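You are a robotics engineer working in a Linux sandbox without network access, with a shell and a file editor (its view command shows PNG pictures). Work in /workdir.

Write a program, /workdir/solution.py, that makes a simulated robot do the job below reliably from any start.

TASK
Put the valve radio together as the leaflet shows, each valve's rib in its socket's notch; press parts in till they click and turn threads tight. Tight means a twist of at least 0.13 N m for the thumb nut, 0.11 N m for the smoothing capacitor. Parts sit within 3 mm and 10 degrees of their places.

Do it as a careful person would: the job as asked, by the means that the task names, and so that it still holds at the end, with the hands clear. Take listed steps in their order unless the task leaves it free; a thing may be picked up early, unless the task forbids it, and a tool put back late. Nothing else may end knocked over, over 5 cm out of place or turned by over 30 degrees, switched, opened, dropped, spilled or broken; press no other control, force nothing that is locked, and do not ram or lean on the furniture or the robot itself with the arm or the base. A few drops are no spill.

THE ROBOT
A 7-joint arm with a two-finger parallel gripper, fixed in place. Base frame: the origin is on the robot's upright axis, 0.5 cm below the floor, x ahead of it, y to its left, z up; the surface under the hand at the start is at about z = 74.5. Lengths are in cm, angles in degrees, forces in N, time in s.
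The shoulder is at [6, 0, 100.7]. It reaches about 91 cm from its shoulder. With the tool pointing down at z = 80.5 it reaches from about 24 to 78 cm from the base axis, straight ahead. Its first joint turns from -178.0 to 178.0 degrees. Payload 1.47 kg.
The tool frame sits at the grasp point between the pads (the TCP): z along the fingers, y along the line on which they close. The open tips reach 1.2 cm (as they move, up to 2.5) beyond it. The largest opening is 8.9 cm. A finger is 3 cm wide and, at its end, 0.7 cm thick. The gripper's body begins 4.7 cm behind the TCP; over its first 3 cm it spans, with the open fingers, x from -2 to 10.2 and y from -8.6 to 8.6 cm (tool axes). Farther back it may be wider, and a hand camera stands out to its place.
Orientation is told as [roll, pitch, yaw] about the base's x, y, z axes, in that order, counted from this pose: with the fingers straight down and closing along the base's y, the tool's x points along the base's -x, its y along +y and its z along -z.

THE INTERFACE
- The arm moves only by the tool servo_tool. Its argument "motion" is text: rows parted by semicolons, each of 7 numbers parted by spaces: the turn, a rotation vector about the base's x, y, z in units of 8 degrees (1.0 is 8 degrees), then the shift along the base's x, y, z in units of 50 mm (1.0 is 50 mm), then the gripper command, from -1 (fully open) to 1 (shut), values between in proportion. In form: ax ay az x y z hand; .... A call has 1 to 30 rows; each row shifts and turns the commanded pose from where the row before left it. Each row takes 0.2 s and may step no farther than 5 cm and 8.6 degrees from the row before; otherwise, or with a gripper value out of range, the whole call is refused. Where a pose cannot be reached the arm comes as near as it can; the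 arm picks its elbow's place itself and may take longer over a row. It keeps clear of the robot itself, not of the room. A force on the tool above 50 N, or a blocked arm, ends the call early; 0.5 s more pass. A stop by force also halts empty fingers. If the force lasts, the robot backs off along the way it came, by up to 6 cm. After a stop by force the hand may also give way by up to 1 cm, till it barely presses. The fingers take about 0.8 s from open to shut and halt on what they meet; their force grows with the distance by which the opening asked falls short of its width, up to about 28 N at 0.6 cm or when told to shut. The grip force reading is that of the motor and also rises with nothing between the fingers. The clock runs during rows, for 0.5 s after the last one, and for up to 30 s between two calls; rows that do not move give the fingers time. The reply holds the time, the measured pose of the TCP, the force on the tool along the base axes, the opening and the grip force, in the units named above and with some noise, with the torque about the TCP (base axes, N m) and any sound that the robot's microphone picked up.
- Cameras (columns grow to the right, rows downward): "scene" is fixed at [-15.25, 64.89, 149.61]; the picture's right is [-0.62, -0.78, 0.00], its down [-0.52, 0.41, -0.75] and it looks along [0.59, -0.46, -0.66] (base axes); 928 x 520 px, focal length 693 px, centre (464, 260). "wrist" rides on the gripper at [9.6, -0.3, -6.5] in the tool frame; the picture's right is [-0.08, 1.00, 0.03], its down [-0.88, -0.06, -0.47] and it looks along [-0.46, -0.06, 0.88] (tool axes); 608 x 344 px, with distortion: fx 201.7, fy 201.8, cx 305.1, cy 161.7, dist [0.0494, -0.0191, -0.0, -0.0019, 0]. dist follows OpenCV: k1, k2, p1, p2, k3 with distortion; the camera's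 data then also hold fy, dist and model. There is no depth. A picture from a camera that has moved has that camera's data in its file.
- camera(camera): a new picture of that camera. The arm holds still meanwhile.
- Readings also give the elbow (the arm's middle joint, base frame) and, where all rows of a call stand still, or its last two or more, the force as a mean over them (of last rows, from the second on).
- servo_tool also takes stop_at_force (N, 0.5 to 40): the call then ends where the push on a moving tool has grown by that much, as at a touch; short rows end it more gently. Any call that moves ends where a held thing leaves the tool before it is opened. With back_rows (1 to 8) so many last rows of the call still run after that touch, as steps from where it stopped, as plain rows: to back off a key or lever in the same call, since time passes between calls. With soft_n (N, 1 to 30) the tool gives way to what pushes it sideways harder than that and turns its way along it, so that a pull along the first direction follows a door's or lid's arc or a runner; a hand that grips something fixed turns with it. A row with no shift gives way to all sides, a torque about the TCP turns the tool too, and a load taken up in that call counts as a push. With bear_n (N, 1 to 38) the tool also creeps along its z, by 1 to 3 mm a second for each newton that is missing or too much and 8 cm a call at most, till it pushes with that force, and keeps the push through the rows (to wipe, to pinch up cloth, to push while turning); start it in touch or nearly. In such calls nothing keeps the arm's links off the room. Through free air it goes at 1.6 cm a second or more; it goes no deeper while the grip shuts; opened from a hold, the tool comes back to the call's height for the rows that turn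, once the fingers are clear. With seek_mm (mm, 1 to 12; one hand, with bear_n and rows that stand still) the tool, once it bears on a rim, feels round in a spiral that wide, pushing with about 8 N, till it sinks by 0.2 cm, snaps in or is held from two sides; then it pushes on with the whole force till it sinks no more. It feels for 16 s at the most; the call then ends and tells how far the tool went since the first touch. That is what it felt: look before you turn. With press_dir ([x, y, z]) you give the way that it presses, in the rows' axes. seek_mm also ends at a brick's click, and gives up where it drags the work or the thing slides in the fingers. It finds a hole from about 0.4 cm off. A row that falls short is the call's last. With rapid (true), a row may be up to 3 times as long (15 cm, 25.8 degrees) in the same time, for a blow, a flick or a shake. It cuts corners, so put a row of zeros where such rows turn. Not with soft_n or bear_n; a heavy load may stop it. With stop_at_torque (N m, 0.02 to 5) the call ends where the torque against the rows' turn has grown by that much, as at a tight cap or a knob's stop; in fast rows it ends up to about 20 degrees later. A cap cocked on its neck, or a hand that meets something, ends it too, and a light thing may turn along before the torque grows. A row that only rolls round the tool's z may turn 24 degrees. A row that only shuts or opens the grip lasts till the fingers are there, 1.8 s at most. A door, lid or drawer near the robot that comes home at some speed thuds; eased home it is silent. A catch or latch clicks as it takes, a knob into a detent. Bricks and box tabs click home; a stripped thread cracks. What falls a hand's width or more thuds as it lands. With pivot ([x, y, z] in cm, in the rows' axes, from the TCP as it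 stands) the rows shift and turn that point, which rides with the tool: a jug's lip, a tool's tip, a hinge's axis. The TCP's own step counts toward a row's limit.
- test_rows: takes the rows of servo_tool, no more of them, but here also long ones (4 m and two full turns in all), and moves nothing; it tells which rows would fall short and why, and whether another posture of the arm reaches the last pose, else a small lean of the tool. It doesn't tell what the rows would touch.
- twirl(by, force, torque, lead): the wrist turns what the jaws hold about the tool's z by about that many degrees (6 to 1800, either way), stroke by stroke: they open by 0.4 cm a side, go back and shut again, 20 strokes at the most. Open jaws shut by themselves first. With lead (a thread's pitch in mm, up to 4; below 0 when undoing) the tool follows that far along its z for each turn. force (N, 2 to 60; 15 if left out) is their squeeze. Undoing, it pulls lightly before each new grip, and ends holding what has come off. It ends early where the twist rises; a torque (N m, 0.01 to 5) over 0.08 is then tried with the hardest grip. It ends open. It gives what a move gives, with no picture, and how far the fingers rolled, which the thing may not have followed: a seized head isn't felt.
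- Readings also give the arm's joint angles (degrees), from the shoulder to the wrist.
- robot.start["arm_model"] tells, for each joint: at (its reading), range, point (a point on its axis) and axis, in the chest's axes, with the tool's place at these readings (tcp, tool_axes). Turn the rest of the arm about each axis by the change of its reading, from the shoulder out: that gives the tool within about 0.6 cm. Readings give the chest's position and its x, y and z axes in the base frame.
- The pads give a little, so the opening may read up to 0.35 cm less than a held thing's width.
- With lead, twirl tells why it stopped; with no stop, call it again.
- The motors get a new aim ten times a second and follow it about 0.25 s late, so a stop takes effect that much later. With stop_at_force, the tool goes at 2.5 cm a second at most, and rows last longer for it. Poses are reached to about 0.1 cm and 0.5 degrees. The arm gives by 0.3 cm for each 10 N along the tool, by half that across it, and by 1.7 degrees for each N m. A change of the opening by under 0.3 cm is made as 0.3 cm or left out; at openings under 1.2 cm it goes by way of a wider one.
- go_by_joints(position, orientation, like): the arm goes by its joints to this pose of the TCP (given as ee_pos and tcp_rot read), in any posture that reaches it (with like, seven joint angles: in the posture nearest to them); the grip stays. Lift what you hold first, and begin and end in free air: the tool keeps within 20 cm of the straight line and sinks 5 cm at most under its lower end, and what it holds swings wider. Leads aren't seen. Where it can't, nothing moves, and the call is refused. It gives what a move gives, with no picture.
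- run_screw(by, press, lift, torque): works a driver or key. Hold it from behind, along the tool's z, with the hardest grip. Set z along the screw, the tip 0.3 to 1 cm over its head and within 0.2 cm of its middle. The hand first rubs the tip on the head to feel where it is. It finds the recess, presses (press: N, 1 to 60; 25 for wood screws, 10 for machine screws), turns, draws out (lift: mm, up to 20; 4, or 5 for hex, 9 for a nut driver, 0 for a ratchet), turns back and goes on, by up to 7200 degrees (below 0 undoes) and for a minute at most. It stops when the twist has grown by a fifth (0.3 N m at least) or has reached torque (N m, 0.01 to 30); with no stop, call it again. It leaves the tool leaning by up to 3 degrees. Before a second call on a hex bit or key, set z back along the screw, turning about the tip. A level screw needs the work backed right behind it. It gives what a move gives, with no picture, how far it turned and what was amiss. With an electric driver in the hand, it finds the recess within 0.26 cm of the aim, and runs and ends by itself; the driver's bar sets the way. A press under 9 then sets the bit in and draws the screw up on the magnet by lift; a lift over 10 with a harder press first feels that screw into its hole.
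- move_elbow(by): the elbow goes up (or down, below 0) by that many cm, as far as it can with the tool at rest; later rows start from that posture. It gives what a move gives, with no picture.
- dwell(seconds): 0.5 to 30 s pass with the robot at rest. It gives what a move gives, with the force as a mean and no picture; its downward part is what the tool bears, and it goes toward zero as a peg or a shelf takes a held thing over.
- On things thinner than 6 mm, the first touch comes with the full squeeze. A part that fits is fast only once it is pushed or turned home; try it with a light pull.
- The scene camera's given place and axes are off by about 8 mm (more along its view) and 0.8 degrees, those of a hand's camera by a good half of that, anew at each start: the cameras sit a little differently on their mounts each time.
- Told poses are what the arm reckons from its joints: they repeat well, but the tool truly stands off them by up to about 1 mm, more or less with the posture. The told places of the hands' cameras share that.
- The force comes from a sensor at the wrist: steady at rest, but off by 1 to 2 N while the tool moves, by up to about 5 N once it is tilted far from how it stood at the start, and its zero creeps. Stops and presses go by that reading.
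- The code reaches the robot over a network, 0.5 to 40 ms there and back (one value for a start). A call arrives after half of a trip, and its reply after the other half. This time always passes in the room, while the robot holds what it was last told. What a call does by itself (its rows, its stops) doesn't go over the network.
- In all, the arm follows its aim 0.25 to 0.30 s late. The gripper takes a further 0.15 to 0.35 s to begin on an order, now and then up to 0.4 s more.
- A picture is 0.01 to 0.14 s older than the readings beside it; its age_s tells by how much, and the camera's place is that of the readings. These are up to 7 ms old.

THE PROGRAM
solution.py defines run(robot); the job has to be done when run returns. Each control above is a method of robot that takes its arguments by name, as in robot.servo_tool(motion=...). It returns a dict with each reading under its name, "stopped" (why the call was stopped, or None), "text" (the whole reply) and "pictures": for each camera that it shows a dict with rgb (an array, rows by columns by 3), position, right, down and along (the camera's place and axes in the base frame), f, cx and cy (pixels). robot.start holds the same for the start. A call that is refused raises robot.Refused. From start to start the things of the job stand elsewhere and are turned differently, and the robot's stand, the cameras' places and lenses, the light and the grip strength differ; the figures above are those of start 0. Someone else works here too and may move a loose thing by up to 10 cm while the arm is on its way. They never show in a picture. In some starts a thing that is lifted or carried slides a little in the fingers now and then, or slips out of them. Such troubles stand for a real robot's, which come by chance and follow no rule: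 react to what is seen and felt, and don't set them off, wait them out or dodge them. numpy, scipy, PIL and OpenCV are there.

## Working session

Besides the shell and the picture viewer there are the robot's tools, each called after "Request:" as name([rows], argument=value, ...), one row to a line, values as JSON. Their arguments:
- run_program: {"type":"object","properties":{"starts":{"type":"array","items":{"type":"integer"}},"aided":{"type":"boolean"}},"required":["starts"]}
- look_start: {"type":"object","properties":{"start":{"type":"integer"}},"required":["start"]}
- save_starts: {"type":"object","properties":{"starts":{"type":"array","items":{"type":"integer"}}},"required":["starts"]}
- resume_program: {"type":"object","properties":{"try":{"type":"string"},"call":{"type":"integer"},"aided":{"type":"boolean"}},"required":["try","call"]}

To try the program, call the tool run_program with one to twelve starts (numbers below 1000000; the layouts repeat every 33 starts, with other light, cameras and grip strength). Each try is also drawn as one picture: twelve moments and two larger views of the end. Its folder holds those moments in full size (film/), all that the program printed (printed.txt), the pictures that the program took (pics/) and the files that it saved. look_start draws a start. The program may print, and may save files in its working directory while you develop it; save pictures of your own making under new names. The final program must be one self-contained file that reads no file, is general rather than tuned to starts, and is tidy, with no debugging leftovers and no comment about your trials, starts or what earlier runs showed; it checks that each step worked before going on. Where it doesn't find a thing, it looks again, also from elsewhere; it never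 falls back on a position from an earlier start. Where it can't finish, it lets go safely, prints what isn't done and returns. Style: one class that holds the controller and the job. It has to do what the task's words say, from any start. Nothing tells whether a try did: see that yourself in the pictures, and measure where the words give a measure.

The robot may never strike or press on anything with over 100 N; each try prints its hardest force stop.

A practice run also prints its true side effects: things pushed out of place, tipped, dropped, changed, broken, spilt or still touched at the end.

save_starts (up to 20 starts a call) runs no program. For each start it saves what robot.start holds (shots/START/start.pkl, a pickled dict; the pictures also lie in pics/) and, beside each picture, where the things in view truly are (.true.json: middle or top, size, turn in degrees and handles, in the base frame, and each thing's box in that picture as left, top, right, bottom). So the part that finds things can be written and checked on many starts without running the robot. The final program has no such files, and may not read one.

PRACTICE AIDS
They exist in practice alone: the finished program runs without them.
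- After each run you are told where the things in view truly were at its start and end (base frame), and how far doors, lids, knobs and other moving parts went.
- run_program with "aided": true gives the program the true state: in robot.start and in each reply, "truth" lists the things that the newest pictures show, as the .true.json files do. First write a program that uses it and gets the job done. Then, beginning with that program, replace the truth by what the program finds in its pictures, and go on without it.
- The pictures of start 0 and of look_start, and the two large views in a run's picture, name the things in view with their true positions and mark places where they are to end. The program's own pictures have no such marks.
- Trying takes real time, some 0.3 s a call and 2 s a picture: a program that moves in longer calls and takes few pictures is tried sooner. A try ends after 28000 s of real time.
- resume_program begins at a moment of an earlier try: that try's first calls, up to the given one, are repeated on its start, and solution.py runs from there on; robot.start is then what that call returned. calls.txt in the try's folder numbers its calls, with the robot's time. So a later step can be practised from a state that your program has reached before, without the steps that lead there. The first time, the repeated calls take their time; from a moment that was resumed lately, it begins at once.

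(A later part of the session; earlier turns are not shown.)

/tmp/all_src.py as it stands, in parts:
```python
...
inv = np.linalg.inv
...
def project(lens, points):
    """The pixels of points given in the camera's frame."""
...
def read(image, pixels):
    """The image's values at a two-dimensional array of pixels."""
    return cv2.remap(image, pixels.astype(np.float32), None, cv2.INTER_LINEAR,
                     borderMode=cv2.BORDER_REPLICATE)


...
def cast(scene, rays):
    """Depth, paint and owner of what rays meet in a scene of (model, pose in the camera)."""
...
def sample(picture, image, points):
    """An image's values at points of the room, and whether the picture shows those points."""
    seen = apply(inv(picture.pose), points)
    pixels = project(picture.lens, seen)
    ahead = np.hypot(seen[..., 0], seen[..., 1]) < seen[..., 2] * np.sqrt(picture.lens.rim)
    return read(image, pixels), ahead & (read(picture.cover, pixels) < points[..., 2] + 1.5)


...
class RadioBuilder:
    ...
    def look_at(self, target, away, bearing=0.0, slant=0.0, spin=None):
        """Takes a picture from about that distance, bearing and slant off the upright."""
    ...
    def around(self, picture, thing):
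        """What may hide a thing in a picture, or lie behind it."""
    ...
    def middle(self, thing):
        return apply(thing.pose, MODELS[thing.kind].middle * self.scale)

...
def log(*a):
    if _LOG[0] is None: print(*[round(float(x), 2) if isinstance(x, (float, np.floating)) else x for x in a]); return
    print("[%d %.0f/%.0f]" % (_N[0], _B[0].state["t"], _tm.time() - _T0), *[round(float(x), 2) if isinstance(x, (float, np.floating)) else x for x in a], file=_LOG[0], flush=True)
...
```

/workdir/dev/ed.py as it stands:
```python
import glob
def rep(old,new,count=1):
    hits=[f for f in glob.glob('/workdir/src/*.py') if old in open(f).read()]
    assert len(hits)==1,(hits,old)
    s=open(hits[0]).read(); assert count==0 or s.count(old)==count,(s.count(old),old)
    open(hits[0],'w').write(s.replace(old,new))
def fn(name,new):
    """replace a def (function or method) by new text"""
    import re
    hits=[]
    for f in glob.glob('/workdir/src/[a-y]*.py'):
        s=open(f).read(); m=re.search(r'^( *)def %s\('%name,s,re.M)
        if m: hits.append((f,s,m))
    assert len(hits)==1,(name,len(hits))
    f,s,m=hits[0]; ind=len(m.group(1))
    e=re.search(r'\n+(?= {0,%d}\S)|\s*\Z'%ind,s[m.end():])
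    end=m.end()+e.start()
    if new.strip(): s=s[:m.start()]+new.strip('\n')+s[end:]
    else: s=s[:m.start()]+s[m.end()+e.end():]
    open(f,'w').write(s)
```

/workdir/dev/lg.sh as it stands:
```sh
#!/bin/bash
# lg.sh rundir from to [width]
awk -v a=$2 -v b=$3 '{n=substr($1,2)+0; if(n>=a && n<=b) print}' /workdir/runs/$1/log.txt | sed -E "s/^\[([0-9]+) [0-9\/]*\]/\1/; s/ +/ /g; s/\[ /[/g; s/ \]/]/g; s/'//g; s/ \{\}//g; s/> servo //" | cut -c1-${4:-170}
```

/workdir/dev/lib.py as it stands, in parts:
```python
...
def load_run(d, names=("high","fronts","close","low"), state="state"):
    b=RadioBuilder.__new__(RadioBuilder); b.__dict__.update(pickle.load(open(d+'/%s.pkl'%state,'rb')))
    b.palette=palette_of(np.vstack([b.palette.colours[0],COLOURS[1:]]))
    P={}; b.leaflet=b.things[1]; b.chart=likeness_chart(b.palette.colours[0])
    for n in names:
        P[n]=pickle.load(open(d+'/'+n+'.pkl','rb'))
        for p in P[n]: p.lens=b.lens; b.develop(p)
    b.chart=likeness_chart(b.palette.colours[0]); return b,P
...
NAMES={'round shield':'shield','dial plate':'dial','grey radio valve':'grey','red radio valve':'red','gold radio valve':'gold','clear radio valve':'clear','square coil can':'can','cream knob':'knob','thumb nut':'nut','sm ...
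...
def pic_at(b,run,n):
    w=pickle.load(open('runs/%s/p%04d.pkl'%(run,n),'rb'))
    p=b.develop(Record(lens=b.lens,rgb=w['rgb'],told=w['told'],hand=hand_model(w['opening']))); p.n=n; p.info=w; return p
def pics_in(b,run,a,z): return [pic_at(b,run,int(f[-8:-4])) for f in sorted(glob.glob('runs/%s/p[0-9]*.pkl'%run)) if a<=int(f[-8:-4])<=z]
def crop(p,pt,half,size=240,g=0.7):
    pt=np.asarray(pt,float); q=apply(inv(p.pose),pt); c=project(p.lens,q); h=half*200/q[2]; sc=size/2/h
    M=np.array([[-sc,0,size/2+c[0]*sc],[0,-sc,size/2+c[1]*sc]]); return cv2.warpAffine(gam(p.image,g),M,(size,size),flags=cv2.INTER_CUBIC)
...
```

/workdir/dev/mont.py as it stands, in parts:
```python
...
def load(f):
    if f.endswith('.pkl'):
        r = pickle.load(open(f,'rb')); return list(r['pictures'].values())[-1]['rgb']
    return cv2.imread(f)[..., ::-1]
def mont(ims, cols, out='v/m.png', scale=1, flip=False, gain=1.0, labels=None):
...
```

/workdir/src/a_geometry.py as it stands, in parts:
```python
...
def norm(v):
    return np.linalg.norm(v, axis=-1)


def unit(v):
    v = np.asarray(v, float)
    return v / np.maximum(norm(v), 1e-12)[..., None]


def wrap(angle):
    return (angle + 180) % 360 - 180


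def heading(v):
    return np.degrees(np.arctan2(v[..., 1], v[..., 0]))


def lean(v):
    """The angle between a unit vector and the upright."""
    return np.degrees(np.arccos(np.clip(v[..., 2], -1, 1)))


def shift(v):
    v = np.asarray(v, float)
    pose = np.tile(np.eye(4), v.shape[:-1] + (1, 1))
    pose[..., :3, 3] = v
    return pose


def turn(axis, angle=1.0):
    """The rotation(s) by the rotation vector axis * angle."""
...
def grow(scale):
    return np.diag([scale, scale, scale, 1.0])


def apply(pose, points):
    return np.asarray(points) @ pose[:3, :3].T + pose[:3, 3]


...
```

Request:
run_program(starts=[21,22,23,24,25,26,27,28], aided=true)

```text
start 21: the program ran to its end; ended at 313 s after 201 calls; force stops 0; side effects: gram grey1 is still touched; picture: runs/015_start21/film.png
truly, at the start (base frame, cm): radio chassis middle [41.9, -3.9, 79.6], turned -98.0 degrees; round shield middle [46.4, 39.1, 78.2], turned -42.0 degrees; round shield middle [74.4, 28.3, 78.2], turned -55.0 degrees; dial plate middle [44.1, -42.3, 76.4], turned 5.0 degrees; grey radio valve middle [58.4, -11.3, 76.2], turned -39.0 degrees; grey radio valve middle [27.3, 7.9, 76.1], turned 43.0 degrees; red radio valve middle [60.6, 15.9, 76.3], turned -9.0 degrees; gold radio valve middle [59.6, 27.4, 76.5], turned 108.0 degrees; clear radio valve middle [50.0, 18.0, 76.6], turned -49.0 degrees; square coil can middle [40.2, 31.4, 76.4], turned 174.0 degrees; cream knob middle [27.3, -27.4, 75.8], turned 29.0 degrees; thumb nut middle [55.1, 39.4, 75.5], turned 165.0 degrees; square coil can middle [34.8, 36.8, 76.4], turned 8.0 degrees; cream knob middle [39.2, 42.4, 75.8], turned -110.0 degrees; thumb nut middle [39.8, -50.0, 75.5],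 turned 39.0 degrees; smoothing capacitor middle [53.5, -27.9, 76.3], turned 135.0 degrees
truly, at the end (base frame, cm): radio chassis middle [41.9, -3.9, 79.6], turned -98.0 degrees; round shield middle [46.4, 39.1, 78.2], turned -42.0 degrees; round shield middle [74.4, 28.3, 78.2], turned -55.0 degrees; dial plate middle [44.1, -42.3, 76.4], turned 5.0 degrees; grey radio valve middle [50.7, 9.9, 81.9], turned -92.0 degrees; grey radio valve middle [27.1, 7.8, 99.3], turned 57.0 degrees; red radio valve middle [60.6, 15.9, 76.3], turned -9.0 degrees; gold radio valve middle [59.6, 27.4, 76.5], turned 108.0 degrees; clear radio valve middle [50.0, 18.0, 76.6], turned -49.0 degrees; square coil can middle [40.2, 31.4, 76.4], turned 174.0 degrees; cream knob middle [27.3, -27.4, 75.8], turned 29.0 degrees; thumb nut middle [55.1, 39.4, 75.5], turned 165.0 degrees; square coil can middle [34.8, 36.8, 76.4], turned 8.0 degrees; cream knob middle [39.2, 42.4, 75.8], turned -110.0 degrees; thumb nut middle [39.8, -50.0, 75.5], turned 39.0 degrees; smoothing capacitor middle [53.5, -27.9, 76.3], turned 135.0 degrees
CRASH
real 326 cpu 49

start 22: the program ran to its end; ended at 2467 s after 1299 calls; force stops 0; side effects: none; picture: runs/015_start22/film.png
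truly, at the start (base frame, cm): radio chassis middle [35.9, 4.7, 77.8], turned -86.0 degrees; round shield middle [57.9, 36.7, 76.3], turned 146.0 degrees; round shield middle [34.2, 44.7, 76.3], turned -14.0 degrees; dial plate middle [47.0, -33.0, 74.4], turned -6.0 degrees; grey radio valve middle [47.9, 45.9, 74.3], turned 16.0 degrees; grey radio valve middle [31.0, 53.0, 74.3], turned -179.0 degrees; red radio valve middle [63.7, 22.3, 74.4], turned -83.0 degrees; gold radio valve middle [52.8, 17.4, 74.6], turned -119.0 degrees; clear radio valve middle [41.5, 47.4, 74.7], turned 21.0 degrees; square coil can middle [25.9, 39.0, 74.5], turned -111.0 degrees; cream knob middle [58.4, -0.2, 74.0], turned -83.0 degrees; thumb nut middle [59.5, -21.4, 73.6], turned 66.0 degrees; square coil can middle [51.0, 34.5, 74.5], turned 96.0 degrees; cream knob middle [28.9, 29.0, 74.0], turned 101.0 degrees; thumb nut middle [36.3, -45.6, 73.6], turned -145.0 degrees; smoothing capacitor middle [51.2, -6.4, 74.4], turned 107.0 degrees
truly, at the end (base frame, cm): radio chassis middle [35.9, 4.7, 77.8], turned -86.0 degrees; round shield middle [41.6, 19.8, 80.4], turned 160.0 degrees; round shield middle [42.1, 13.4, 80.4], turned -20.0 degrees; dial plate middle [19.3, 6.1, 4.9], turned -91.0 degrees; red radio valve middle [42.6, 7.0, 80.5], turned -89.0 degrees; gold radio valve middle [43.1, 0.6, 80.9], turned -86.0 degrees; clear radio valve middle [36.9, -8.8, 81.4], turned -87.0 degrees; square coil can middle [36.0, 9.8, 80.2], turned -86.0 degrees; cream knob middle [28.8, 15.1, 82.2], turned -69.0 degrees; thumb nut middle [28.4, 19.9, 81.6], turned -32.0 degrees; square coil can middle [35.5, 16.2, 80.2], turned -86.0 degrees; cream knob middle [29.8,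 1.4, 82.2], turned 75.0 degrees; thumb nut middle [30.2, -3.4, 81.6], turned 117.0 degrees; smoothing capacitor middle [36.5, 3.3, 80.5], turned 139.0 degrees; voltage link middle [36.9, -2.3, 78.8], turned 95.0 degrees; cartridge fuse middle [30.2, -9.5, 78.3], turned -86.0 degrees
real 2546 cpu 163

start 23: the program ran to its end; ended at 2235 s after 1227 calls; force stops 0; side effects: none; picture: runs/015_start23/film.png
truly, at the start (base frame, cm): radio chassis middle [41.0, 30.6, 78.0], turned -59.0 degrees; round shield middle [28.1, 58.6, 76.7], turned 56.0 degrees; round shield middle [17.5, 71.3, 76.7], turned 71.0 degrees; dial plate middle [66.8, 2.5, 75.1], turned 20.0 degrees; grey radio valve middle [17.3, 52.8, 74.8], turned 161.0 degrees; grey radio valve middle [53.3, 51.2, 74.8], turned 37.0 degrees; red radio valve middle [43.3, 61.4, 74.9], turned -55.0 degrees; gold radio valve middle [52.9, 39.9, 75.0], turned -122.0 degrees; clear radio valve middle [37.6, 68.6, 75.2], turned -108.0 degrees; square coil can middle [10.6, 56.9, 75.0], turned -52.0 degrees; cream knob middle [21.6, 76.0, 74.5], turned -159.0 degrees; thumb nut middle [54.0, -5.8, 74.1], turned -124.0 degrees; square coil can middle [49.2, 46.0, 75.0], turned 114.0 degrees; cream knob middle [31.2, 48.9, 74.5], turned 107.0 degrees; thumb nut middle [51.1, -2.5, 74.1], turned -71.0 degrees; smoothing capacitor middle [58.2, 9.7, 77.4], turned 47.0 degrees
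truly, at the end (base frame, cm): radio chassis middle [41.0, 30.6, 78.0], turned -59.0 degrees; round shield middle [39.6, 45.7, 80.4], turned 76.0 degrees; round shield middle [42.6, 40.5, 80.4], turned 37.0 degrees; dial plate middle [34.0, 30.9, 80.8], turned -60.0 degrees; red radio valve middle [45.6, 35.3, 80.6], turned -63.0 degrees; gold radio valve middle [48.7, 30.2, 80.9], turned -62.0 degrees; clear radio valve middle [15.7, 48.6, 75.1], turned -76.0 degrees; square coil can middle [39.0, 34.9, 80.2], turned 120.0 degrees; cream knob middle [37.3, 25.4, 82.1], turned 121.0 degrees; thumb nut middle [39.6, 21.5, 81.6], turned -129.0 degrees; square coil can middle [36.0, 40.1, 80.2], turned 31.0 degrees; cream knob middle [30.8, 36.4, 82.1], turned 7.0 degrees; thumb nut middle [28.5, 40.3, 81.6], turned -36.0 degrees; smoothing capacitor middle [42.1, 29.7, 80.6], turned 10.0 degrees; voltage link middle [44.8, 25.2, 79.0], turned 121.0 degrees; cartridge fuse middle [42.1, 16.5, 78.6], turned -59.0 degrees
real 2168 cpu 112

start 24: the program ran to its end; ended at 2377 s after 1383 calls; force stops 0; side effects: none; picture: runs/015_start24/film.png
truly, at the start (base frame, cm): radio chassis middle [33.4, 32.8, 79.0], turned -37.0 degrees; round shield middle [18.3, 49.4, 77.6], turned 2.0 degrees; round shield middle [-5.7, 58.8, 77.6], turned -57.0 degrees; dial plate middle [58.7, 4.4, 75.8], turned -136.0 degrees; grey radio valve middle [45.2, 43.6, 75.7], turned -103.0 degrees; grey radio valve middle [5.2, 54.0, 75.6], turned 130.0 degrees; red radio valve middle [0.4, 46.9, 75.8], turned -157.0 degrees; gold radio valve middle [25.4, 58.7, 76.0], turned 15.0 degrees; clear radio valve middle [23.8, 71.5, 76.1], turned -127.0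 degrees; square coil can middle [16.3, 65.0, 75.9], turned -144.0 degrees; cream knob middle [13.1, 41.7, 75.3], turned -62.0 degrees; thumb nut middle [22.4, 21.8, 75.0], turned 85.0 degrees; square coil can middle [12.5, 57.5, 75.9], turned 52.0 degrees; cream knob middle [6.8, 68.0, 75.3], turned -80.0 degrees; thumb nut middle [70.6, 8.6, 75.0], turned -155.0 degrees; smoothing capacitor middle [51.6, 36.0, 75.8], turned 172.0 degrees
truly, at the end (base frame, cm): radio chassis middle [33.4, 32.7, 79.0], turned -37.0 degrees; round shield middle [26.1, 46.6, 81.5], turned -15.0 degrees; round shield middle [31.1, 42.8, 81.5], turned -113.0 degrees; dial plate middle [26.7, 30.3, 81.9], turned -38.0 degrees; red radio valve middle [36.0, 39.0, 81.6], turned -38.0 degrees; gold radio valve middle [41.0, 35.3, 82.0], turned -38.0 degrees; clear radio valve middle [7.2, 48.1, 78.6], turned 99.0 degrees; square coil can middle [29.8, 36.1, 81.3], turned 143.0 degrees; cream knob middle [21.4, 34.3, 83.2], turned 141.0 degrees; thumb nut middle [17.7, 37.1, 82.7], turned -174.0 degrees; square coil can middle [13.4, 52.8, 77.4], turned 148.0 degrees; cream knob middle [31.9, 26.3, 83.2], turned -136.0 degrees; thumb nut middle [35.6, 23.5, 82.7], turned 126.0 degrees; smoothing capacitor middle [34.8, 32.3, 81.7], turned -126.0 degrees; voltage link middle [39.1, 29.0, 80.0], turned 143.0 degrees; cartridge fuse middle [40.0, 19.6, 79.6], turned -37.0 degrees
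real 2215 cpu 129

start 25: the program ran to its end; ended at 2727 s after 1441 calls; force stops 0; side effects: none; picture: runs/015_start25/film.png
truly, at the start (base frame, cm): radio chassis middle [44.2, -20.3, 79.6], turned -136.0 degrees; round shield middle [60.2, 9.3, 78.2], turned -152.0 degrees; round shield middle [62.9, 4.4, 78.2], turned 99.0 degrees; dial plate middle [15.8, -47.4, 76.2], turned -55.0 degrees; grey radio valve middle [76.5, -8.5, 76.1], turned -17.0 degrees; grey radio valve middle [72.7, -18.0, 76.1], turned -99.0 degrees; red radio valve middle [64.0, -7.6, 76.2], turned -140.0 degrees; gold radio valve middle [57.5, -30.2, 76.5], turned -143.0 degrees; clear radio valve middle [71.7, -2.3, 76.6], turned 175.0 degrees; square coil can middle [85.8, -14.5, 76.4], turned -165.0 degrees; cream knob middle [23.6, -21.1, 75.8], turned -101.0 degrees; thumb nut middle [11.8, -29.9, 75.4], turned 41.0 degrees; square coil can middle [71.0, 7.1, 76.4], turned -64.0 degrees; cream knob middle [80.0, 1.9, 75.8], turned 46.0 degrees; thumb nut middle [81.7, 8.6, 75.4], turned -72.0 degrees; smoothing capacitor middle [40.0, -50.4, 76.3], turned -55.0 degrees
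truly, at the end (base frame, cm): radio chassis middle [44.2, -20.3, 79.6], turned -136.0 degrees; round shield middle [55.0, -19.5, 82.3], turned 151.0 degrees; round shield middle [59.8, -14.9, 82.3], turned 63.0 degrees; dial plate middle [42.8, -12.8, 82.6], turned -136.0 degrees; red radio valve middle [50.3, -24.0, 82.4], turned -136.0 degrees; gold radio valve middle [45.6, -28.6, 82.8], turned -137.0 degrees; clear radio valve middle [34.3, -29.8, 83.3], turned -133.0 degrees; square coil can middle [52.9, -12.6, 82.1], turned -136.0 degrees; cream knob middle [47.7, -8.0, 84.1], turned -177.0 degrees; thumb nut middle [51.3, -4.6, 83.5], turned 97.0 degrees; square coil can middle [48.2, -17.1, 82.1], turned 44.0 degrees; cream knob middle [37.7, -17.7, 84.1], turned -49.0 degrees; thumb nut middle [34.2, -21.1, 83.5], turned 165.0 degrees; smoothing capacitor middle [43.5, -21.6, 82.5], turned -118.0 degrees; voltage link middle [39.4, -25.6, 80.7], turned -136.0 degrees; cartridge fuse middle [29.5, -25.0, 80.2], turned 44.0 degrees
real 2483 cpu 110

start 26: the program ran to its end; ended at 2154 s after 1037 calls; force stops 0; side effects: none; picture: runs/015_start26/film.png
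truly, at the start (base frame, cm): radio chassis middle [41.9, 22.9, 79.0], turned -56.0 degrees; round shield middle [25.9, 56.7, 77.7], turned -26.0 degrees; round shield middle [21.1, 31.2, 77.7], turned -23.0 degrees; dial plate middle [64.9, -5.4, 75.9], turned 61.0 degrees; grey radio valve middle [47.3, 47.7, 75.7], turned -44.0 degrees; grey radio valve middle [46.3, 65.3, 75.7], turned 169.0 degrees; red radio valve middle [39.4, 50.5, 75.9], turned -67.0 degrees; gold radio valve middle [18.4, 67.9, 76.1], turned 44.0 degrees; clear radio valve middle [31.2, 45.5, 76.2], turned -134.0 degrees; square coil can middle [21.9, 36.2, 77.4], turned -76.0 degrees; cream knob middle [49.2, -7.0, 75.5], turned -33.0 degrees; thumb nut middle [37.3, 64.0, 75.2], turned -66.0 degrees; square coil can middle [20.7, 44.5, 76.0], turned 27.0 degrees; cream knob middle [37.2, 56.4, 75.5], turned 106.0 degrees; thumb nut middle [48.1, -1.2, 75.2], turned -179.0 degrees; smoothing capacitor middle [52.3, 38.4, 75.9], turned 104.0 degrees
truly, at the end (base frame, cm): radio chassis middle [41.9, 22.9, 79.0], turned -56.0 degrees; round shield middle [42.8, 33.0, 81.5], turned -63.0 degrees; round shield middle [39.4, 37.9, 81.5], turned -18.0 degrees; dial plate middle [34.9, 22.7, 81.8], turned -56.0 degrees; red radio valve middle [46.3, 27.9, 81.6], turned -55.0 degrees; gold radio valve middle [49.6, 22.9, 82.0], turned -56.0 degrees; clear radio valve middle [49.0, 12.4, 82.4], turned -57.0 degrees; square coil can middle [36.3, 32.1, 81.3], turned -145.0 degrees; cream knob middle [31.3, 28.1, 83.1], turned 10.0 degrees; thumb nut middle [41.0, 13.7, 82.6], turned 180.0 degrees; square coil can middle [39.6, 27.1, 81.3], turned -56.0 degrees; cream knob middle [38.5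, 17.5, 83.1], turned 70.0 degrees; thumb nut middle [28.8, 31.9, 82.6], turned 0.0 degrees; smoothing capacitor middle [42.8, 22.4, 82.5], turned -114.0 degrees; voltage link middle [46.0, 17.7, 80.0], turned 125.0 degrees; cartridge fuse middle [43.9, 8.9, 79.6], turned -56.0 degrees
real 2138 cpu 93

start 27: the program ran to its end; ended at 2145 s after 1169 calls; force stops 0; side effects: none; picture: runs/015_start27/film.png
truly, at the start (base frame, cm): radio chassis middle [42.7, 22.4, 79.0], turned -48.0 degrees; round shield middle [15.4, 51.4, 77.7], turned -100.0 degrees; round shield middle [9.2, 51.3, 77.7], turned -57.0 degrees; dial plate middle [72.2, -5.7, 76.0], turned 50.0 degrees; grey radio valve middle [17.2, 63.6, 75.8], turned -123.0 degrees; grey radio valve middle [45.0, 55.6, 75.8], turned 139.0 degrees; red radio valve middle [41.6, 46.8, 75.9], turned 144.0 degrees; gold radio valve middle [58.5, 30.2, 76.2], turned -27.0 degrees; clear radio valve middle [40.4, 68.3, 76.2], turned 79.0 degrees; square coil can middle [18.2, 43.5, 76.0], turned -54.0 degrees; cream knob middle [9.6, 39.3, 75.5], turned 15.0 degrees; thumb nut middle [59.0, -15.6, 75.2], turned 160.0 degrees; square coil can middle [25.5, 46.6, 76.0], turned 112.0 degrees; cream knob middle [43.6, 2.7, 75.5], turned -109.0 degrees; thumb nut middle [47.6, 40.4, 75.2], turned 86.0 degrees; smoothing capacitor middle [64.1, 21.6, 75.9], turned 74.0 degrees
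truly, at the end (base frame, cm): radio chassis middle [42.7, 22.4, 79.0], turned -48.0 degrees; round shield middle [38.2, 36.7, 81.5], turned -148.0 degrees; round shield middle [42.2, 32.3, 81.5], turned -105.0 degrees; dial plate middle [36.0, 21.2, 81.8], turned -47.0 degrees; red radio valve middle [46.3, 27.9, 81.6], turned -51.0 degrees; gold radio valve middle [50.4, 23.5, 82.0], turned -46.0 degrees; clear radio valve middle [51.3, 13.1, 82.5], turned -50.0 degrees; square coil can middle [35.9, 30.6, 81.3], turned 133.0 degrees; cream knob middle [40.2, 16.5, 83.1], turned -33.0 degrees; thumb nut middle [43.3, 13.2, 82.6], turned -154.0 degrees; square coil can middle [25.2, 49.8, 77.5], turned -9.0 degrees; thumb nut middle [28.5, 29.3, 82.6], turned 73.0 degrees; smoothing capacitor middle [44.0, 21.7, 81.6], turned -66.0 degrees; voltage link middle [47.5, 17.8, 80.0], turned 132.0 degrees; cartridge fuse middle [46.8, 8.8, 79.6], turned -48.0 degrees; parts block middle [64.5, 2.7, 75.8], turned -42.0 degrees
real 2084 cpu 94

start 28: the program ran to its end; ended at 1741 s after 1080 calls; force stops 0; side effects: gram nut0 is still touched; picture: runs/015_start28/film.png
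truly, at the start (base frame, cm): radio chassis middle [38.4, 21.2, 78.9], turned -84.0 degrees; round shield middle [27.9, 62.4, 77.6], turned -19.0 degrees; round shield middle [29.0, 53.9, 77.6], turned -13.0 degrees; dial plate middle [40.3, -18.4, 76.1], turned -163.0 degrees; grey radio valve middle [24.3, 17.6, 75.8], turned 35.0 degrees; grey radio valve middle [63.7, 49.3, 75.8], turned -173.0 degrees; red radio valve middle [52.3, 35.9, 75.9], turned -40.0 degrees; gold radio valve middle [28.8, 42.0, 76.1], turned 90.0 degrees; clear radio valve middle [56.1, 15.8, 76.2], turned 15.0 degrees; square coil can middle [42.2, 63.5, 76.0], turned -5.0 degrees; cream knob middle [26.6, 7.6, 75.5], turned -88.0 degrees; thumb nut middle [29.0, -1.8, 75.1], turned 41.0 degrees; square coil can middle [38.5, 50.9, 76.0], turned -18.0 degrees; cream knob middle [24.2, 54.1, 75.5], turned -11.0 degrees; thumb nut middle [38.8, 54.9, 75.1], turned 43.0 degrees; smoothing capacitor middle [54.0, 4.3, 75.9], turned -19.0 degrees
truly, at the end (base frame, cm): radio chassis middle [38.4, 21.2, 78.9], turned -84.0 degrees; round shield middle [43.9, 29.4, 81.4], turned -62.0 degrees; round shield middle [43.3, 35.3, 81.4], turned -37.0 degrees; dial plate middle [32.3, 24.3, 81.7], turned -84.0 degrees; red radio valve middle [44.5, 23.5, 81.5], turned -85.0 degrees; gold radio valve middle [45.1, 17.6, 81.8], turned -85.0 degrees; clear radio valve middle [39.7, 8.9, 82.3], turned -86.0 degrees; square coil can middle [38.4, 25.9, 81.2], turned 6.0 degrees; cream knob middle [26.6, 7.6, 75.5], turned -88.0 degrees; thumb nut middle [29.7, -2.5, 93.6], turned 30.0 degrees; square coil can middle [37.8, 31.8, 81.2], turned 6.0 degrees; cream knob middle [24.2, 54.1, 75.5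], turned -11.0 degrees; thumb nut middle [38.8, 54.9, 75.1], turned 43.0 degrees; smoothing capacitor middle [39.0, 20.0, 81.5], turned 76.0 degrees; voltage link middle [39.5, 14.8, 79.9], turned 95.0 degrees; cartridge fuse middle [33.6, 8.1, 79.5], turned -84.0 degrees
CRASH
real 1545 cpu 97
```

```bash
cd /workdir && cat > dev/sum.py <<'E'
import sys,re,glob
for pat in sys.argv[1:]:
  for d in sorted(glob.glob('/workdir/runs/%s*'%pat)):
    out=[];done=[]
    for l in open(d+'/log.txt'):
        m=re.match(r'\[(\d+) [\d/]+\] (.*)',l)
        if not m: continue
        n,t=m.groups()
        if t.startswith('TROUBLE'):
            msg,tb=t[8:].rsplit(' [(',1); fs=re.findall(r"'(\w+)'",tb)
            msg=re.sub(r'a move was stopped: (stopped in row \d+: )?|; the commanded.*','',msg)
            out.append('%s %s <%s>'%(n,msg[:70],'/'.join([f for f in fs if f not in('mount','glide','make_ready')][-3:])))
        elif t.startswith(('SLID','NO RIB','CRASH','forget','REFUSED','POSTURE')): out.append(n+' '+t[:7 if t[0] in 'RPC' else 24].strip())
        elif t.startswith('missing') and t!='missing []': out.append(t)
        elif t.startswith('DONE'):
            _,k,ok,left=t.split()[:4]; done.append(k[:3]+('' if ok=='True' or k in('shield','dial') else '!')+'%d'%round(float(left)*100))
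    print('==',d.split('/')[-1],' '.join(done)); 
    if out: print('   '+' | '.join(out))
E
python3 dev/sum.py 015
```

```text
== 015_start21 gre12
   197 no free way for the arm <put_down/travel> | 198 'NoneType' object has no attribute 'index' <recover> | 199 'NoneType' object has no attribute 'index' <recover> | 200 'NoneType' object has no attribute 'index' <recover> | 201 CRASH T
== 015_start22 gre8 gre11 red3 gol4 cle20 shi-6 shi-8 can4 can2 cap3 fus-6 plu15 nut-5 nut-4 kno-3 kno-4
   163 POSTURE | 164 POSTURE | 335 POSTURE | 369 a move fell short <lead_in/rise> | 488 POSTURE | 509 SLID | 544 POSTURE | 545 the held thing left the tool <put_down/travel/swing> | 572 POSTURE | 573 POSTURE | 651 the held thing left the tool <put_down/travel/swing> | 678 POSTURE | 850 the held thing left the tool <travel/swing> | 853 the dial is not in the fingers as it should be <recover/put_down/check_grip> | 1168 the dial was not found <locate>
== 015_start23 gre10 gre10 red3 gol6 shi-2 shi-5 can3 can4 cap3 fus-6 plu11 dia-6 nut-6 nut-4 kno-4 kno-5
   179 a move fell short <lead_in/rise> | 239 SLID | 244 a move fell short <lead_in/rise> | 275 a move fell short <lead_in/rise> | 329 POSTURE | 330 POSTURE | 385 POSTURE | 386 POSTURE | 608 the clear was not found <locate> | 702 the can has been moved <take> | 739 POSTURE | 815 SLID | 840 the can does not go into its seat <lead_in>
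== 015_start24 gre17 gre16 red11 gol9 shi3 shi1 can13 cap7 fus1 plu20 dia1 nut-1 nut-1 kno0 kno-1
   39 REFUSED | 121 POSTURE | 122 POSTURE | 151 a move fell short <lead_in/rise> | 207 the held thing left the tool <put_down/travel/swing> | 234 POSTURE | 246 REFUSED | 253 POSTURE | 437 a move fell short <lead_in/rise> | 465 a move fell short <lead_in/rise> | 489 SLID | 538 POSTURE | 716 the clear was not found <locate> | 793 the can has been moved <take> | 804 the can has been moved <take> | 816 the can has been moved <take> | 828 the can has been moved <take> | 839 the can has been moved <take> | 860 REFUSED | 861 the arm was blocked (arm near the robot's body) <look_at/travel/swing> | 878 POSTURE | 919 SLID | 972 POSTURE | 973 POSTURE | 1183 the fingers met something beside the nut <take> | 1198 the held thing left the tool <take/rise> | 1242 the held thing left the tool <put_down/travel/swing>
== 015_start25 gre9 gre16 red7 gol10 cle27 shi3 shi4 can12 can10 cap8 fus3 plu18 dia2 nut1 nut1 kno4 kno3
   160 POSTURE | 194 POSTURE | 195 POSTURE | 224 a move fell short <lead_in/rise> | 283 POSTURE | 284 POSTURE | 396 SLID | 401 a move fell short <lead_in/rise> | 457 POSTURE | 587 POSTURE | 588 POSTURE | 607 POSTURE | 659 POSTURE | 660 POSTURE | 717 POSTURE | 863 the fuse does not stay as it is put <> | 972 the fuse does not stay as it is put <> | 1081 the fuse does not stay as it is put <> | 1114 POSTURE
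== 015_start26 gre11 gre11 red4 gol7 cle20 shi-2 shi-4 can5 can2 cap!89 fus-6 plu14 dia-5 nut-6 nut-4 kno-5 kno-2
   192 POSTURE | 193 POSTURE | 354 the arm was blocked (arm near the robot's body) <put_down/let_go> | 535 SLID | 595 SLID | 631 POSTURE | 750 POSTURE
== 015_start27 gre15 gre14 red6 gol9 cle24 shi-1 shi1 can10 cap7 fus0 plu16 dia1 nut1 nut1 kno3 kno1
   134 POSTURE | 215 REFUSED | 245 SLID | 261 SLID | 266 the grey does not go into its seat <lead_in> | 316 no free way for the arm <take/travel> | 324 no free way for the arm <take/travel> | 340 POSTURE | 416 POSTURE | 472 POSTURE | 599 the can has been moved <take> | 692 POSTURE | 693 POSTURE | 746 the can was not found <locate> | 782 POSTURE | 783 POSTURE | 838 SLID | 863 the fuse does not go into its seat <lead_in> | 925 POSTURE
== 015_start28 gre13 gre15 red8 gol9 cle23 shi1 shi0 can8 can9 cap9 fus4 plu20 dia3
   148 POSTURE | 151 SLID | 164 a move fell short <lead_in/rise> | 221 the grey does not go into its seat <lead_in> | 281 POSTURE | 282 POSTURE | 468 a move fell short <lead_in/rise> | 559 a move fell short <lead_in/rise> | 740 POSTURE | 741 POSTURE | 837 the held thing left the tool <take/rise> | 1017 POSTURE | 1049 the held thing left the tool <put_down/travel/swing> | 1077 the nut is not in the fingers as it should be <take/check_grip> | 1078 'NoneType' object has no attribute 'index' <recover> | 1079 'NoneType' object has no attribute 'index' <recover> | 1080 CRASH T
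```

```bash
cd /workdir && for s in 21 22 23 24 25 26 27 28; do echo == $s; dev/lg.sh 015_start$s 0 9999 200 | grep -E "in hand|rib turn|LEFT (grey|red|gold|clear)|after seek|SLID" | sed -E 's/^[0-9]+ (LEFT|after|top|DONE|rib|SLID)/\1/' | tr '\n' ' ' | sed -E 's/ ([0-9]+ in hand)/\n\1/g; s/in hand //g; s/ of 1.16//g; s/rib turn ([0-9.]+) \[[^ ]+ [^ ]+ ([^]]+)\]/rib \1 \2/g' | grep rib | sed -E 's/\] \[[^ ]+ ([^ ]+) [^]]+\]/] \1/; s/LEFT //; s/after //' | cut -c1-120; done
```

```text
== 21
168 0.29 0.32 [0.07 0. -0.2] -1.52 rib 0.87 -14.33 grey 0.12 
== 22
132 0.26 0.31 [0.07 -0. -0.27] -1.79 rib 0.88 1.06 grey 0.11
189 0.24 0.28 [0.1 -0. -0.17] -1.08 rib 0.83 0.91 grey 0.11
247 0.4 0.4 [0.12 -0. 0.02] -0.3 rib 0.59 33.25 red 0.18
303 0.11 0.23 [0.06 -0. 0.12] -1.8 rib 0.77 -0.3 gold 0.53
364 0.64 0.62 [-0.11 0. 0.06] -1.51 rib 0.41 10.4 clear 1.2 seek [0.27 -0.05 1.05]
393 0.44 0.42 [0.23 -0. -0.12] 1.45 rib 0.9 0.74 clear 0.17
== 23
166 0.45 0.48 [0.13 0. -0.14] -1.75 rib 0.46 -1.27 grey 1.19 seek [0.37 -0.35 1.12]
174 0.36 0.46 [0.22 0. -0.15] 0.17 rib 0.41 -2.61 grey 1.1 seek [1.03 -0.88 1.13]
203 0.4 0.41 [0.1 -0. -0.18] -1.45 rib 0.88 0.05 grey 0.14
239 0.4 0.56 [0.12 -0. -0.28] -1.63 SLID rib 0.51 -7.49 grey 1.39 seek [0.12 -0.06 1.25]
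270 0.43 0.49 [0.05 0. -0.17] -0.59 rib 0.56 -2.02 grey 1.09 seek [0.83 -1.3 1.06]
299 0.39 0.44 [0.09 -0. -0.23] -1.9 rib 0.88 -1.82 grey 0.18
354 0.42 0.43 [0.02 -0. 0.02] -0.89 rib 0.84 4.69 red 0.25
408 0.41 0.46 [0.03 -0. -0.18] -2.82 rib 0.8 -1.01 gold 0.14
== 24
146 0.38 0.4 [-0. -0. -0.14] -1.48 rib 0.39 6.69 grey 1.04 seek [0.77 -0.49 1.05]
177 0.3 0.33 [-0.01 -0. -0.08] 0.12 rib 0.81 3.77 grey 0.13
277 0.28 0.39 [0.07 -0. -0.21] -0.64 rib 0.88 2.45 grey 0.1
352 0.5 0.54 [0.17 -0. -0.1] 0.03 rib 0.81 7.81 red 0.17
432 0.5 0.54 [0.07 -0. -0.13] -1.25 rib 0.48 -2.65 gold 1.25 seek [-0.24 0.14 1.17]
460 0.48 0.55 [0.09 0.01 -0.11] -1.69 rib 0.44 -11.73 gold 1.29 seek [-0.22 0.05 1.14]
489 0.12 0.55 [0.17 -0. 0.36] 0.39 SLID rib 0.85 -0.89 gold 0.41
== 25
163 0.3 0.34 [0.11 0. -0.21] -0.8 rib 0.89 -1.43 grey 0.08
219 0.39 0.44 [0.08 -0. -0.18] -1.21 rib 0.42 10.1 grey 1.24 seek [0.06 0.2 1.08]
251 0.37 0.37 [0.15 0. -0.19] -0.87 rib 0.92 0.77 grey 0.17
311 0.3 0.32 [-0.05 0. 0.1] -0.22 rib 0.89 4.6 red 0.2
388 0.29 0.28 [0.1 -0. -0.14] -1.55 rib 0.42 9.26 gold 1.3 seek [-0.6 -0.28 1.31]
396 0.19 0.35 [0.49 -0. -0.21] 2.64 SLID rib 0.36 -0.6 gold 1.38 seek [0.05 -0.04 1.32]
427 0.26 0.25 [0.05 0. -0.13] -1.73 rib 0.93 -3.6 gold 0.21
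492 0.35 0.3 [0.14 0. -0.23] 0.61 rib 0.75 0.69 clear 0.05
== 26
162 0.36 0.37 [0.02 -0. -0.05] -0.33 rib 0.86 1.17 grey 0.18
240 0.38 0.39 [0.03 -0. -0.09] -0.67 rib 0.89 1.91 grey 0.19
298 0.5 0.52 [-0.08 -0. -0.03] -0.43 rib 0.85 9.35 red 0.14
377 0.52 0.53 [-0.01 -0. -0.08] -1.47 rib 0.9 -0.17 gold 0.25
439 0.23 0.23 [0.1 0. -0.06] 1.04 rib 0.75 0.31 clear 0.11
== 27
179 0.34 0.36 [0.09 -0. -0.14] -0.71 rib 0.72 -1.78 grey 0.15
237 0.52 0.5 [0.15 -0. -0.21] -1.07 rib 0.52 -11.3 grey 1.14 seek [0.23 -0.21 1.06]
245 0.35 0.46 [0.21 0. -0.23] -0.25 SLID rib 0.45 -2.77 grey 1.34 seek [0.22 -0.42 1.34]
253 0.44 0.53 [0.21 0. -0.09] 2.41 rib 0.4 -0.6 grey 1.3 seek [0.64 -0.86 1.41]
261 0.28 0.51 [0.49 0. -0.16] 7.09 SLID rib 0.43 -1.09 grey 1.38 seek [0.09 0.08 1.07]
294 0.31 0.36 [0.12 -0. -0.24] -1.1 rib 0.84 -3.77 grey 0.11
363 0.45 0.43 [0.02 0. -0.04] -0.79 rib 0.9 15.18 red 0.19
441 0.43 0.47 [0.09 0.01 -0.11] -1.72 rib 0.88 -0.09 gold 0.25
510 0.4 0.39 [0.01 0. -0.12] -0.68 rib 0.87 -1.75 clear 0.08
== 28
151 0.2 0.56 [0.28 -0. -0.05] -3.47 SLID rib 0.42 -2.06 grey 1.04 seek [0.41 -0.55 1.07]
159 0.44 0.45 [0.19 -0. -0.23] -0.3 rib 0.34 -6.71 grey 1.05 seek [0.58 -0.77 1.07]
192 0.41 0.42 [0.14 -0. -0.19] -0.84 rib 0.31 -2.5 grey 1.1 seek [-0.07 -0.28 0.84]
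200 0.38 0.39 [0.04 -0. -0.2] -1.94 rib 0.36 5.65 grey 0.92 seek [-0.03 -0.07 0.87]
208 0.39 0.41 [0.02 -0. -0.2] -1.78 rib 0.33 0.37 grey 0.9 seek [-0.08 -0.05 0.86]
216 0.32 0.38 [-0.02 0. -0.22] -2.08 rib 0.29 -1.6 grey 0.86 seek [-0.33 0.12 0.86]
249 0.43 0.45 [0.13 -0. -0.17] -0.79 rib 0.73 22.24 grey 0.1
330 0.43 0.45 [0.09 -0. -0.2] -0.9 rib 0.92 2.2 grey 0.12
404 0.39 0.43 [-0. -0. 0.03] -1.21 rib 0.95 8.55 red 0.23
463 0.49 0.5 [0.16 0. -0.12] -1.01 rib 0.48 13.27 gold 1.25 seek [-0.81 0.32 0.83]
493 0.33 0.37 [0.11 0. -0.11] -1.31 rib 0.9 1.3 gold 0.25
554 0.43 0.45 [-0.04 0. -0.05] 0.03 rib 0.3 5.22 clear 1.06 seek [-0.23 -0.91 1.04]
582 0.44 0.44 [0.21 -0. -0.15] 1.53 rib 0.92 -0.65 clear 0.15
```

```bash
cd /workdir && dev/lg.sh 015_start22 366 369 330; dev/lg.sh 015_start23 176 179 330; rm -f v/m.png; cat > dev/fm.py <<'E'
import sys; sys.path.insert(0,'/workdir/dev')
from mont import *; import glob
f=[]
for a in sys.argv[3:]:
    run,n,name=a.split(':'); r,s=run.split('_')
    c=sorted(glob.glob('/workdir/runs/%s_start%s/f*%s*.jpg'%(r,s,name)))
    if '-' in n: lo,hi=map(int,n.split('-')); f+=[x for x in c if lo<=int(x.split('/')[-1][1:5])<=hi]
    else: f+=[x for x in c if int(x.split('/')[-1][1:5])<=int(n)][-1:]
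mont([load(x) for x in f],int(sys.argv[1]),'/workdir/v/m.png',scale=float(sys.argv[2]),labels=[x.split('start')[1][:-4] for x in f])
E
python3 dev/fm.py 5 0.95 015_22:369:rib 015_23:179:rib 015_23:244:rib 015_23:275:rib 015_24:151:rib 015_24:437:rib 015_25:224:rib 015_28:468:rib 015_26:200:rib 015_26:400:rib
```

```text
366 LEFT clear 1.2 of 1.16
368 {bear_n: 9, seek_mm: 3} z 85.18 F [1.2 4. 6.5] T [0.13 -0.06 0.02] open 3.61 {the tool went since the first touch: [0.11, -0.02, -0.12]}
368 after seek [0.27 -0.05 1.05]
369 TROUBLE a move fell short [(mount, 1710), (lead_in, 1655), (rise, 1529), (glide, 932)]
176 LEFT grey 1.1 of 1.16
178 {bear_n: 9, seek_mm: 3} z 83.90 F [-0.1 -1. 7.2] T [-0.07 -0.16 0.] open 2.39 {the tool went since the first touch: [0.96, -0.92, 0.04]}
178 after seek [1.03 -0.88 1.13]
179 TROUBLE a move fell short [(mount, 1710), (lead_in, 1655), (rise, 1529), (glide, 932)]
```

View /workdir/v/m.png

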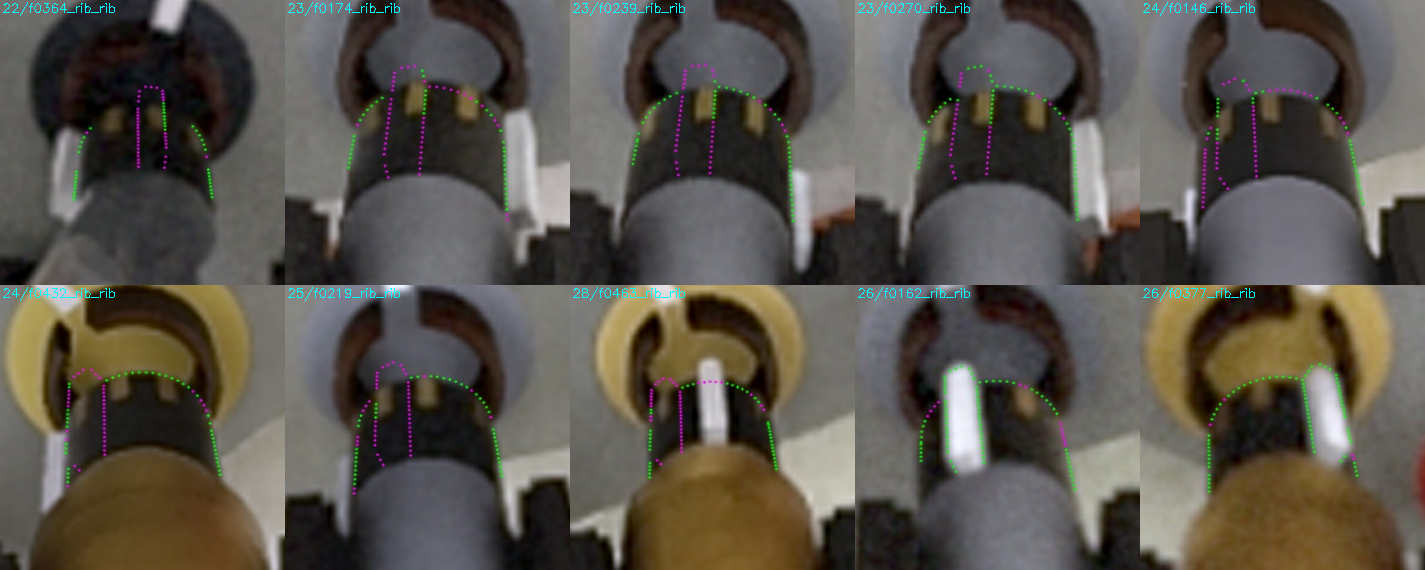

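```bash
cd /workdir && cat >> dev/lib.py <<'E'
def events(run,word):
    import re
    return [(int(m.group(1)),m.group(2)) for m in re.finditer(r'\[(\d+) [\d/]+\] (%s.*)'%word,open('runs/%s/log.txt'%run).read())]
_TR={}
def truth_at(run,n):
    if run not in _TR: _TR[run]=[l.split(' ',1) for l in open('runs/%s/truth.txt'%run)]
    T=eval([r for k,r in _TR[run] if int(k)<=n][-1])
    if isinstance(T,dict): T=[t for v in T.values() for t in (v['things'] if isinstance(v,dict) else v)]
    for t in T: t['kind']=NAMES.get(t['name'],t['name']); t['centre']=np.array(t['centre'])
    return T
def runs(*pats): return [d[5:] for p in pats for d in sorted(glob.glob('runs/%s*'%p))]
def set_things(b,p):
    b.things=[Record(**t.__dict__) for t in p.info['things']]; b.chassis,b.leaflet=b.things[:2]; b.held=None; b.unknown_height=0
E
cat > /tmp/a.py <<'E'
exec(open('/workdir/dev/lib.py').read())
ims=[];L=[];data=[]
for run in runs('015'):
    b=load_run('runs/'+run,())[0]; looks=events(run,'look ')
    for n,t in events(run,r'rib \d'):
        n0,lk=[e for e in looks if e[0]<=n][-1]; kind=lk.split()[1]
        P=pics_in(b,run,n0-12,n0)[-2:]+pics_in(b,run,n0+1,n); set_things(b,P[0])
        mid=np.array(lk.split('] [')[1].split(']')[0].split(),float)
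        T=min([x for x in truth_at(run,n0) if x['kind']==kind],key=lambda x:norm(x['centre']-mid))
        data.append((run,[p.n for p in P],kind,mid,T['yaw']))
        v=Record(kind=kind,pose=shift([*mid[:2],b.table]))
        angles=np.arange(0,360,3.); face=np.array([(0,-1.45,z) for z in (1.2,1.45,1.7)])*b.scale
        pts=np.array([apply(v.pose@turn(Z,a),face) for a in angles]); outw=unit((pts[:,0]-mid)*(1,1,0)); W=[]
        for p in P:
            c,sh=sample(p,p.image,pts); sight=unit(p.pose[:3,3]-pts[:,0]); f=outw@unit((p.pose[:3,3]-mid)*(1,1,0)); f*=sh.all(1)&(lean(sight)>17)
            W.append(ndimage.minimum_filter1d(c.min((1,2))*(f>0.8),3,mode='wrap'))
        W=np.array(W); i,j=np.unravel_index(W.argmax(),W.shape); err=wrap(angles[j]-T['yaw'])
        print(run[-2:],kind[:3],t.split()[1],t.split()[3],'e%d'%err,'l%d'%lean(unit(P[i].pose[:3,3]-pts[j,0])),end=' | ')
        if abs(err)>12:
            q=Record(**P[i].__dict__); q.image=q.image.copy()
            for x in project(q.lens,apply(inv(q.pose),pts[j])): q.image[int(round(x[1])),int(round(x[0]))]=(255,0,255)
            ims.append(crop(q,pts[j,1],3.5,170)); L.append('%s %d e%d'%(run[-2:],n,err))
pickle.dump(data,open('/tmp/ribs.pkl','wb')); mont(ims[:16],8,labels=L)
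E
rm -f v/m.png; python3 /tmp/a.py
```

```text
21 gre 66.06 7.11 e9 l36 | 22 gre 77.2 13.0 e0 l21 | 22 gre 86.16 11.71 e3 l33 | 22 red 25.46 2.92 e-30 l21 | 22 gol 66.47 12.58 e1 l19 | 22 cle 28.4 5.19 e-84 l21 | 22 cle 86.48 9.77 e1 l19 | 23 gre 42.35 12.83 e83 l21 | 23 gre 137.54 26.66 e1 l20 | 23 gre 48.03 14.95 e126 l21 | 23 gre 43.12 16.53 e83 l20 | 23 gre 127.51 20.08 e3 l21 | 23 red 107.37 29.91 e-1 l20 | 23 gol 140.76 27.85 e3 l21 | 24 gre 73.32 25.03 e-97 l21 | 24 gre 113.4 22.36 e3 l21 | 24 gre 152.62 17.11 e0 l21 | 24 red 179.08 22.58 e0 l35 | 24 gol 45.84 15.23 e-53 l20 | 24 gol 83.64 22.44 e-89 l20 | 24 gol 118.11 29.21 e0 l20 | 25 gre 138.14 8.95 e0 l32 | 25 gre 42.6 12.03 e-99 l21 | 25 gre 128.68 11.84 e0 l35 | 25 red 97.91 13.4 e-5 l20 | 25 gol 29.1 6.44 e58 l20 | 25 gol 97.68 17.97 e1 l19 | 25 cle 53.56 11.73 e-4 l33 | 26 gre 83.09 22.74 e1 l21 | 26 gre 181.54 17.91 e1 l20 | 26 red 79.36 18.38 e-11 l21 | 26 gol 101.41 16.32 e1 l33 | 26 cle 176.54 11.31 e0 l36 | 27 gre 124.23 24.05 e5 l21 | 27 gre 38.36 13.17 e-110 l21 | 27 gre 103.79 19.89 e4 l21 | 27 red 63.81 19.35 e-12 l21 | 27 gol 100.47 13.5 e-1 l33 | 27 cle 184.88 12.19 e2 l33 | 28 gre 37.91 13.12 e-108 l21 | 28 gre 36.28 4.8 e-48 l20 | 28 gre 28.58 5.16 e-21 l22 | 28 gre 135.79 11.27 e-2 l32 | 28 red 170.47 15.23 e-5 l21 | 28 gol 32.12 9.18 e25 l20 | 28 gol 88.79 22.49 e-1 l22 | 28 cle 38.73 8.46 e59 l20 | 28 cle 110.54 17.5 e3 l20 | 
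```

View /workdir/v/m.png

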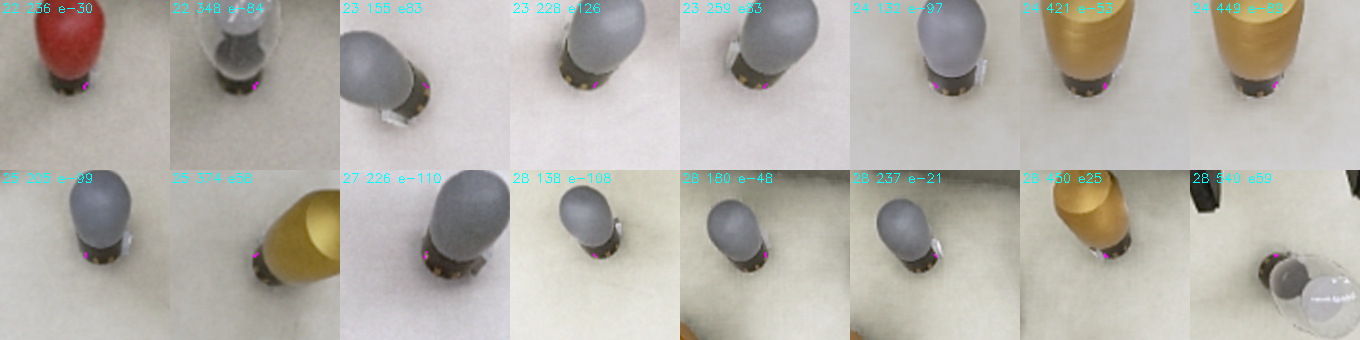

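```bash
cd /workdir && cat > /tmp/e.py <<'E'
exec(open('/workdir/dev/ed.py').read())
fn('find_rib','''
    def rib_scores(self, valve, picture):
        """For each turn of a valve by 3 degrees: how clearly a picture shows a white rib between
        dark flanks there. It is -1 for the sides that the picture doesn't show."""
        marks = [turn(Z, angle)[:3, 1] * -radius + z * Z for z in (1.3, 1.55, 1.8)
                 for angle, radius in ((0, 1.5), (-30, 1.2), (30, 1.2))]
        points = np.array([apply(valve.pose @ spin @ grow(self.scale), marks)
                           for spin in turn(Z, np.arange(0, 360, 3))])
        colours, shown = sample(picture, picture.image, points)
        white, left, right = colours.min(2).reshape(-1, 3, 3).mean(1).T
        seen = apply(inv(picture.pose), points[:, 0])
        outward = unit((points[:, 0] - valve.pose[:3, 3]) * (1, 1, 0))
        sight = unit(picture.pose[:3, 3] - points[:, 0])
        shown = shown.all(1) & (cast(self.around(picture, valve), seen)[0] > 1) & (lean(sight) > 17)
        shown &= np.sum(outward * unit(sight * (1, 1, 0)), 1) > 0.72
        scores = ndimage.gaussian_filter1d(white, 1, mode="wrap") / (np.maximum(left, right) + 15)
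        return np.where(shown, scores, -1)

    def find_rib(self, valve):
        """Turns a standing valve's pose to match its rib; tells whether any side showed the rib."""
        scores = np.max([self.rib_scores(valve, picture) for picture in valve.pictures], 0)
        bearings = heading(-valve.pose[:3, 1]) + np.arange(0, 360, 3)
        while scores.max() < 1.8 and scores.min() < 0:
            bearing = bearings[ndimage.gaussian_filter1d(1.0 * (scores < 0), 7, mode="wrap").argmax()]
            picture = self.look_at(valve.pose[:3, 3] + 2 * Z, 16, bearing, 38)
            tried = np.where(np.abs(wrap(bearings - bearing)) < 25, 0, -1)
            scores = np.max([scores, tried, self.rib_scores(valve, picture)], 0)
        log("rib", scores.max(), (scores > 0).mean())  #dev
        valve.pose = valve.pose @ turn(Z, 3 * scores.argmax())
        return scores.max() > 1.3
''')
E
python3 /tmp/e.py; cat > /tmp/a.py <<'E'
exec(open('/workdir/dev/lib.py').read())
last=None; R=[]
for run,ns,kind,mid,yaw in pickle.load(open('/tmp/ribs.pkl','rb')):
    if run!=last: b=load_run('runs/'+run,())[0]; last=run
    for n in ns:
        p=pic_at(b,run,n); set_things(b,p); b.things=[t for t in b.things if not(t.kind==kind and norm(b.middle(t)-mid)<4)]
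        s=b.rib_scores(Record(kind=kind,pose=shift([*mid[:2],b.table])),p); e=wrap(3*s.argmax()-yaw)
        R.append((s.max(),e,s[int(round(yaw/3))%120]))
R=np.array(R)
print('rib in view:',sorted([(round(float(a),1),int(e)) for a,e,t in R if t>0]))
print('others:',sorted([(round(float(a),1),int(e)) for a,e,t in R if t<0])[-14:],(R[:,2]<0).sum())
E
python3 /tmp/a.py
```

```text
rib in view: [(0.9, -1), (1.3, 1), (1.7, 1), (1.8, -2), (1.9, 0), (2.1, -4), (2.3, -2), (2.3, 0), (2.3, 3), (2.3, 4), (2.4, 2), (2.5, 0), (2.5, 3), (2.8, 4), (2.9, 0), (3.1, -3), (3.5, -1), (3.6, -2), (3.7, 0), (3.7, 0), (3.7, 0), (4.5, 1), (4.6, 3), (4.7, 4), (4.7, 5), (4.8, 2), (5.2, 3)]
others: [(1.0, -158), (1.0, -82), (1.0, -81), (1.0, 3), (1.0, 84), (1.1, -156), (1.1, -155), (1.1, -82), (1.2, 82), (1.3, -103), (1.3, -86), (1.3, -11), (2.2, -2), (2.5, -2)] 100
```

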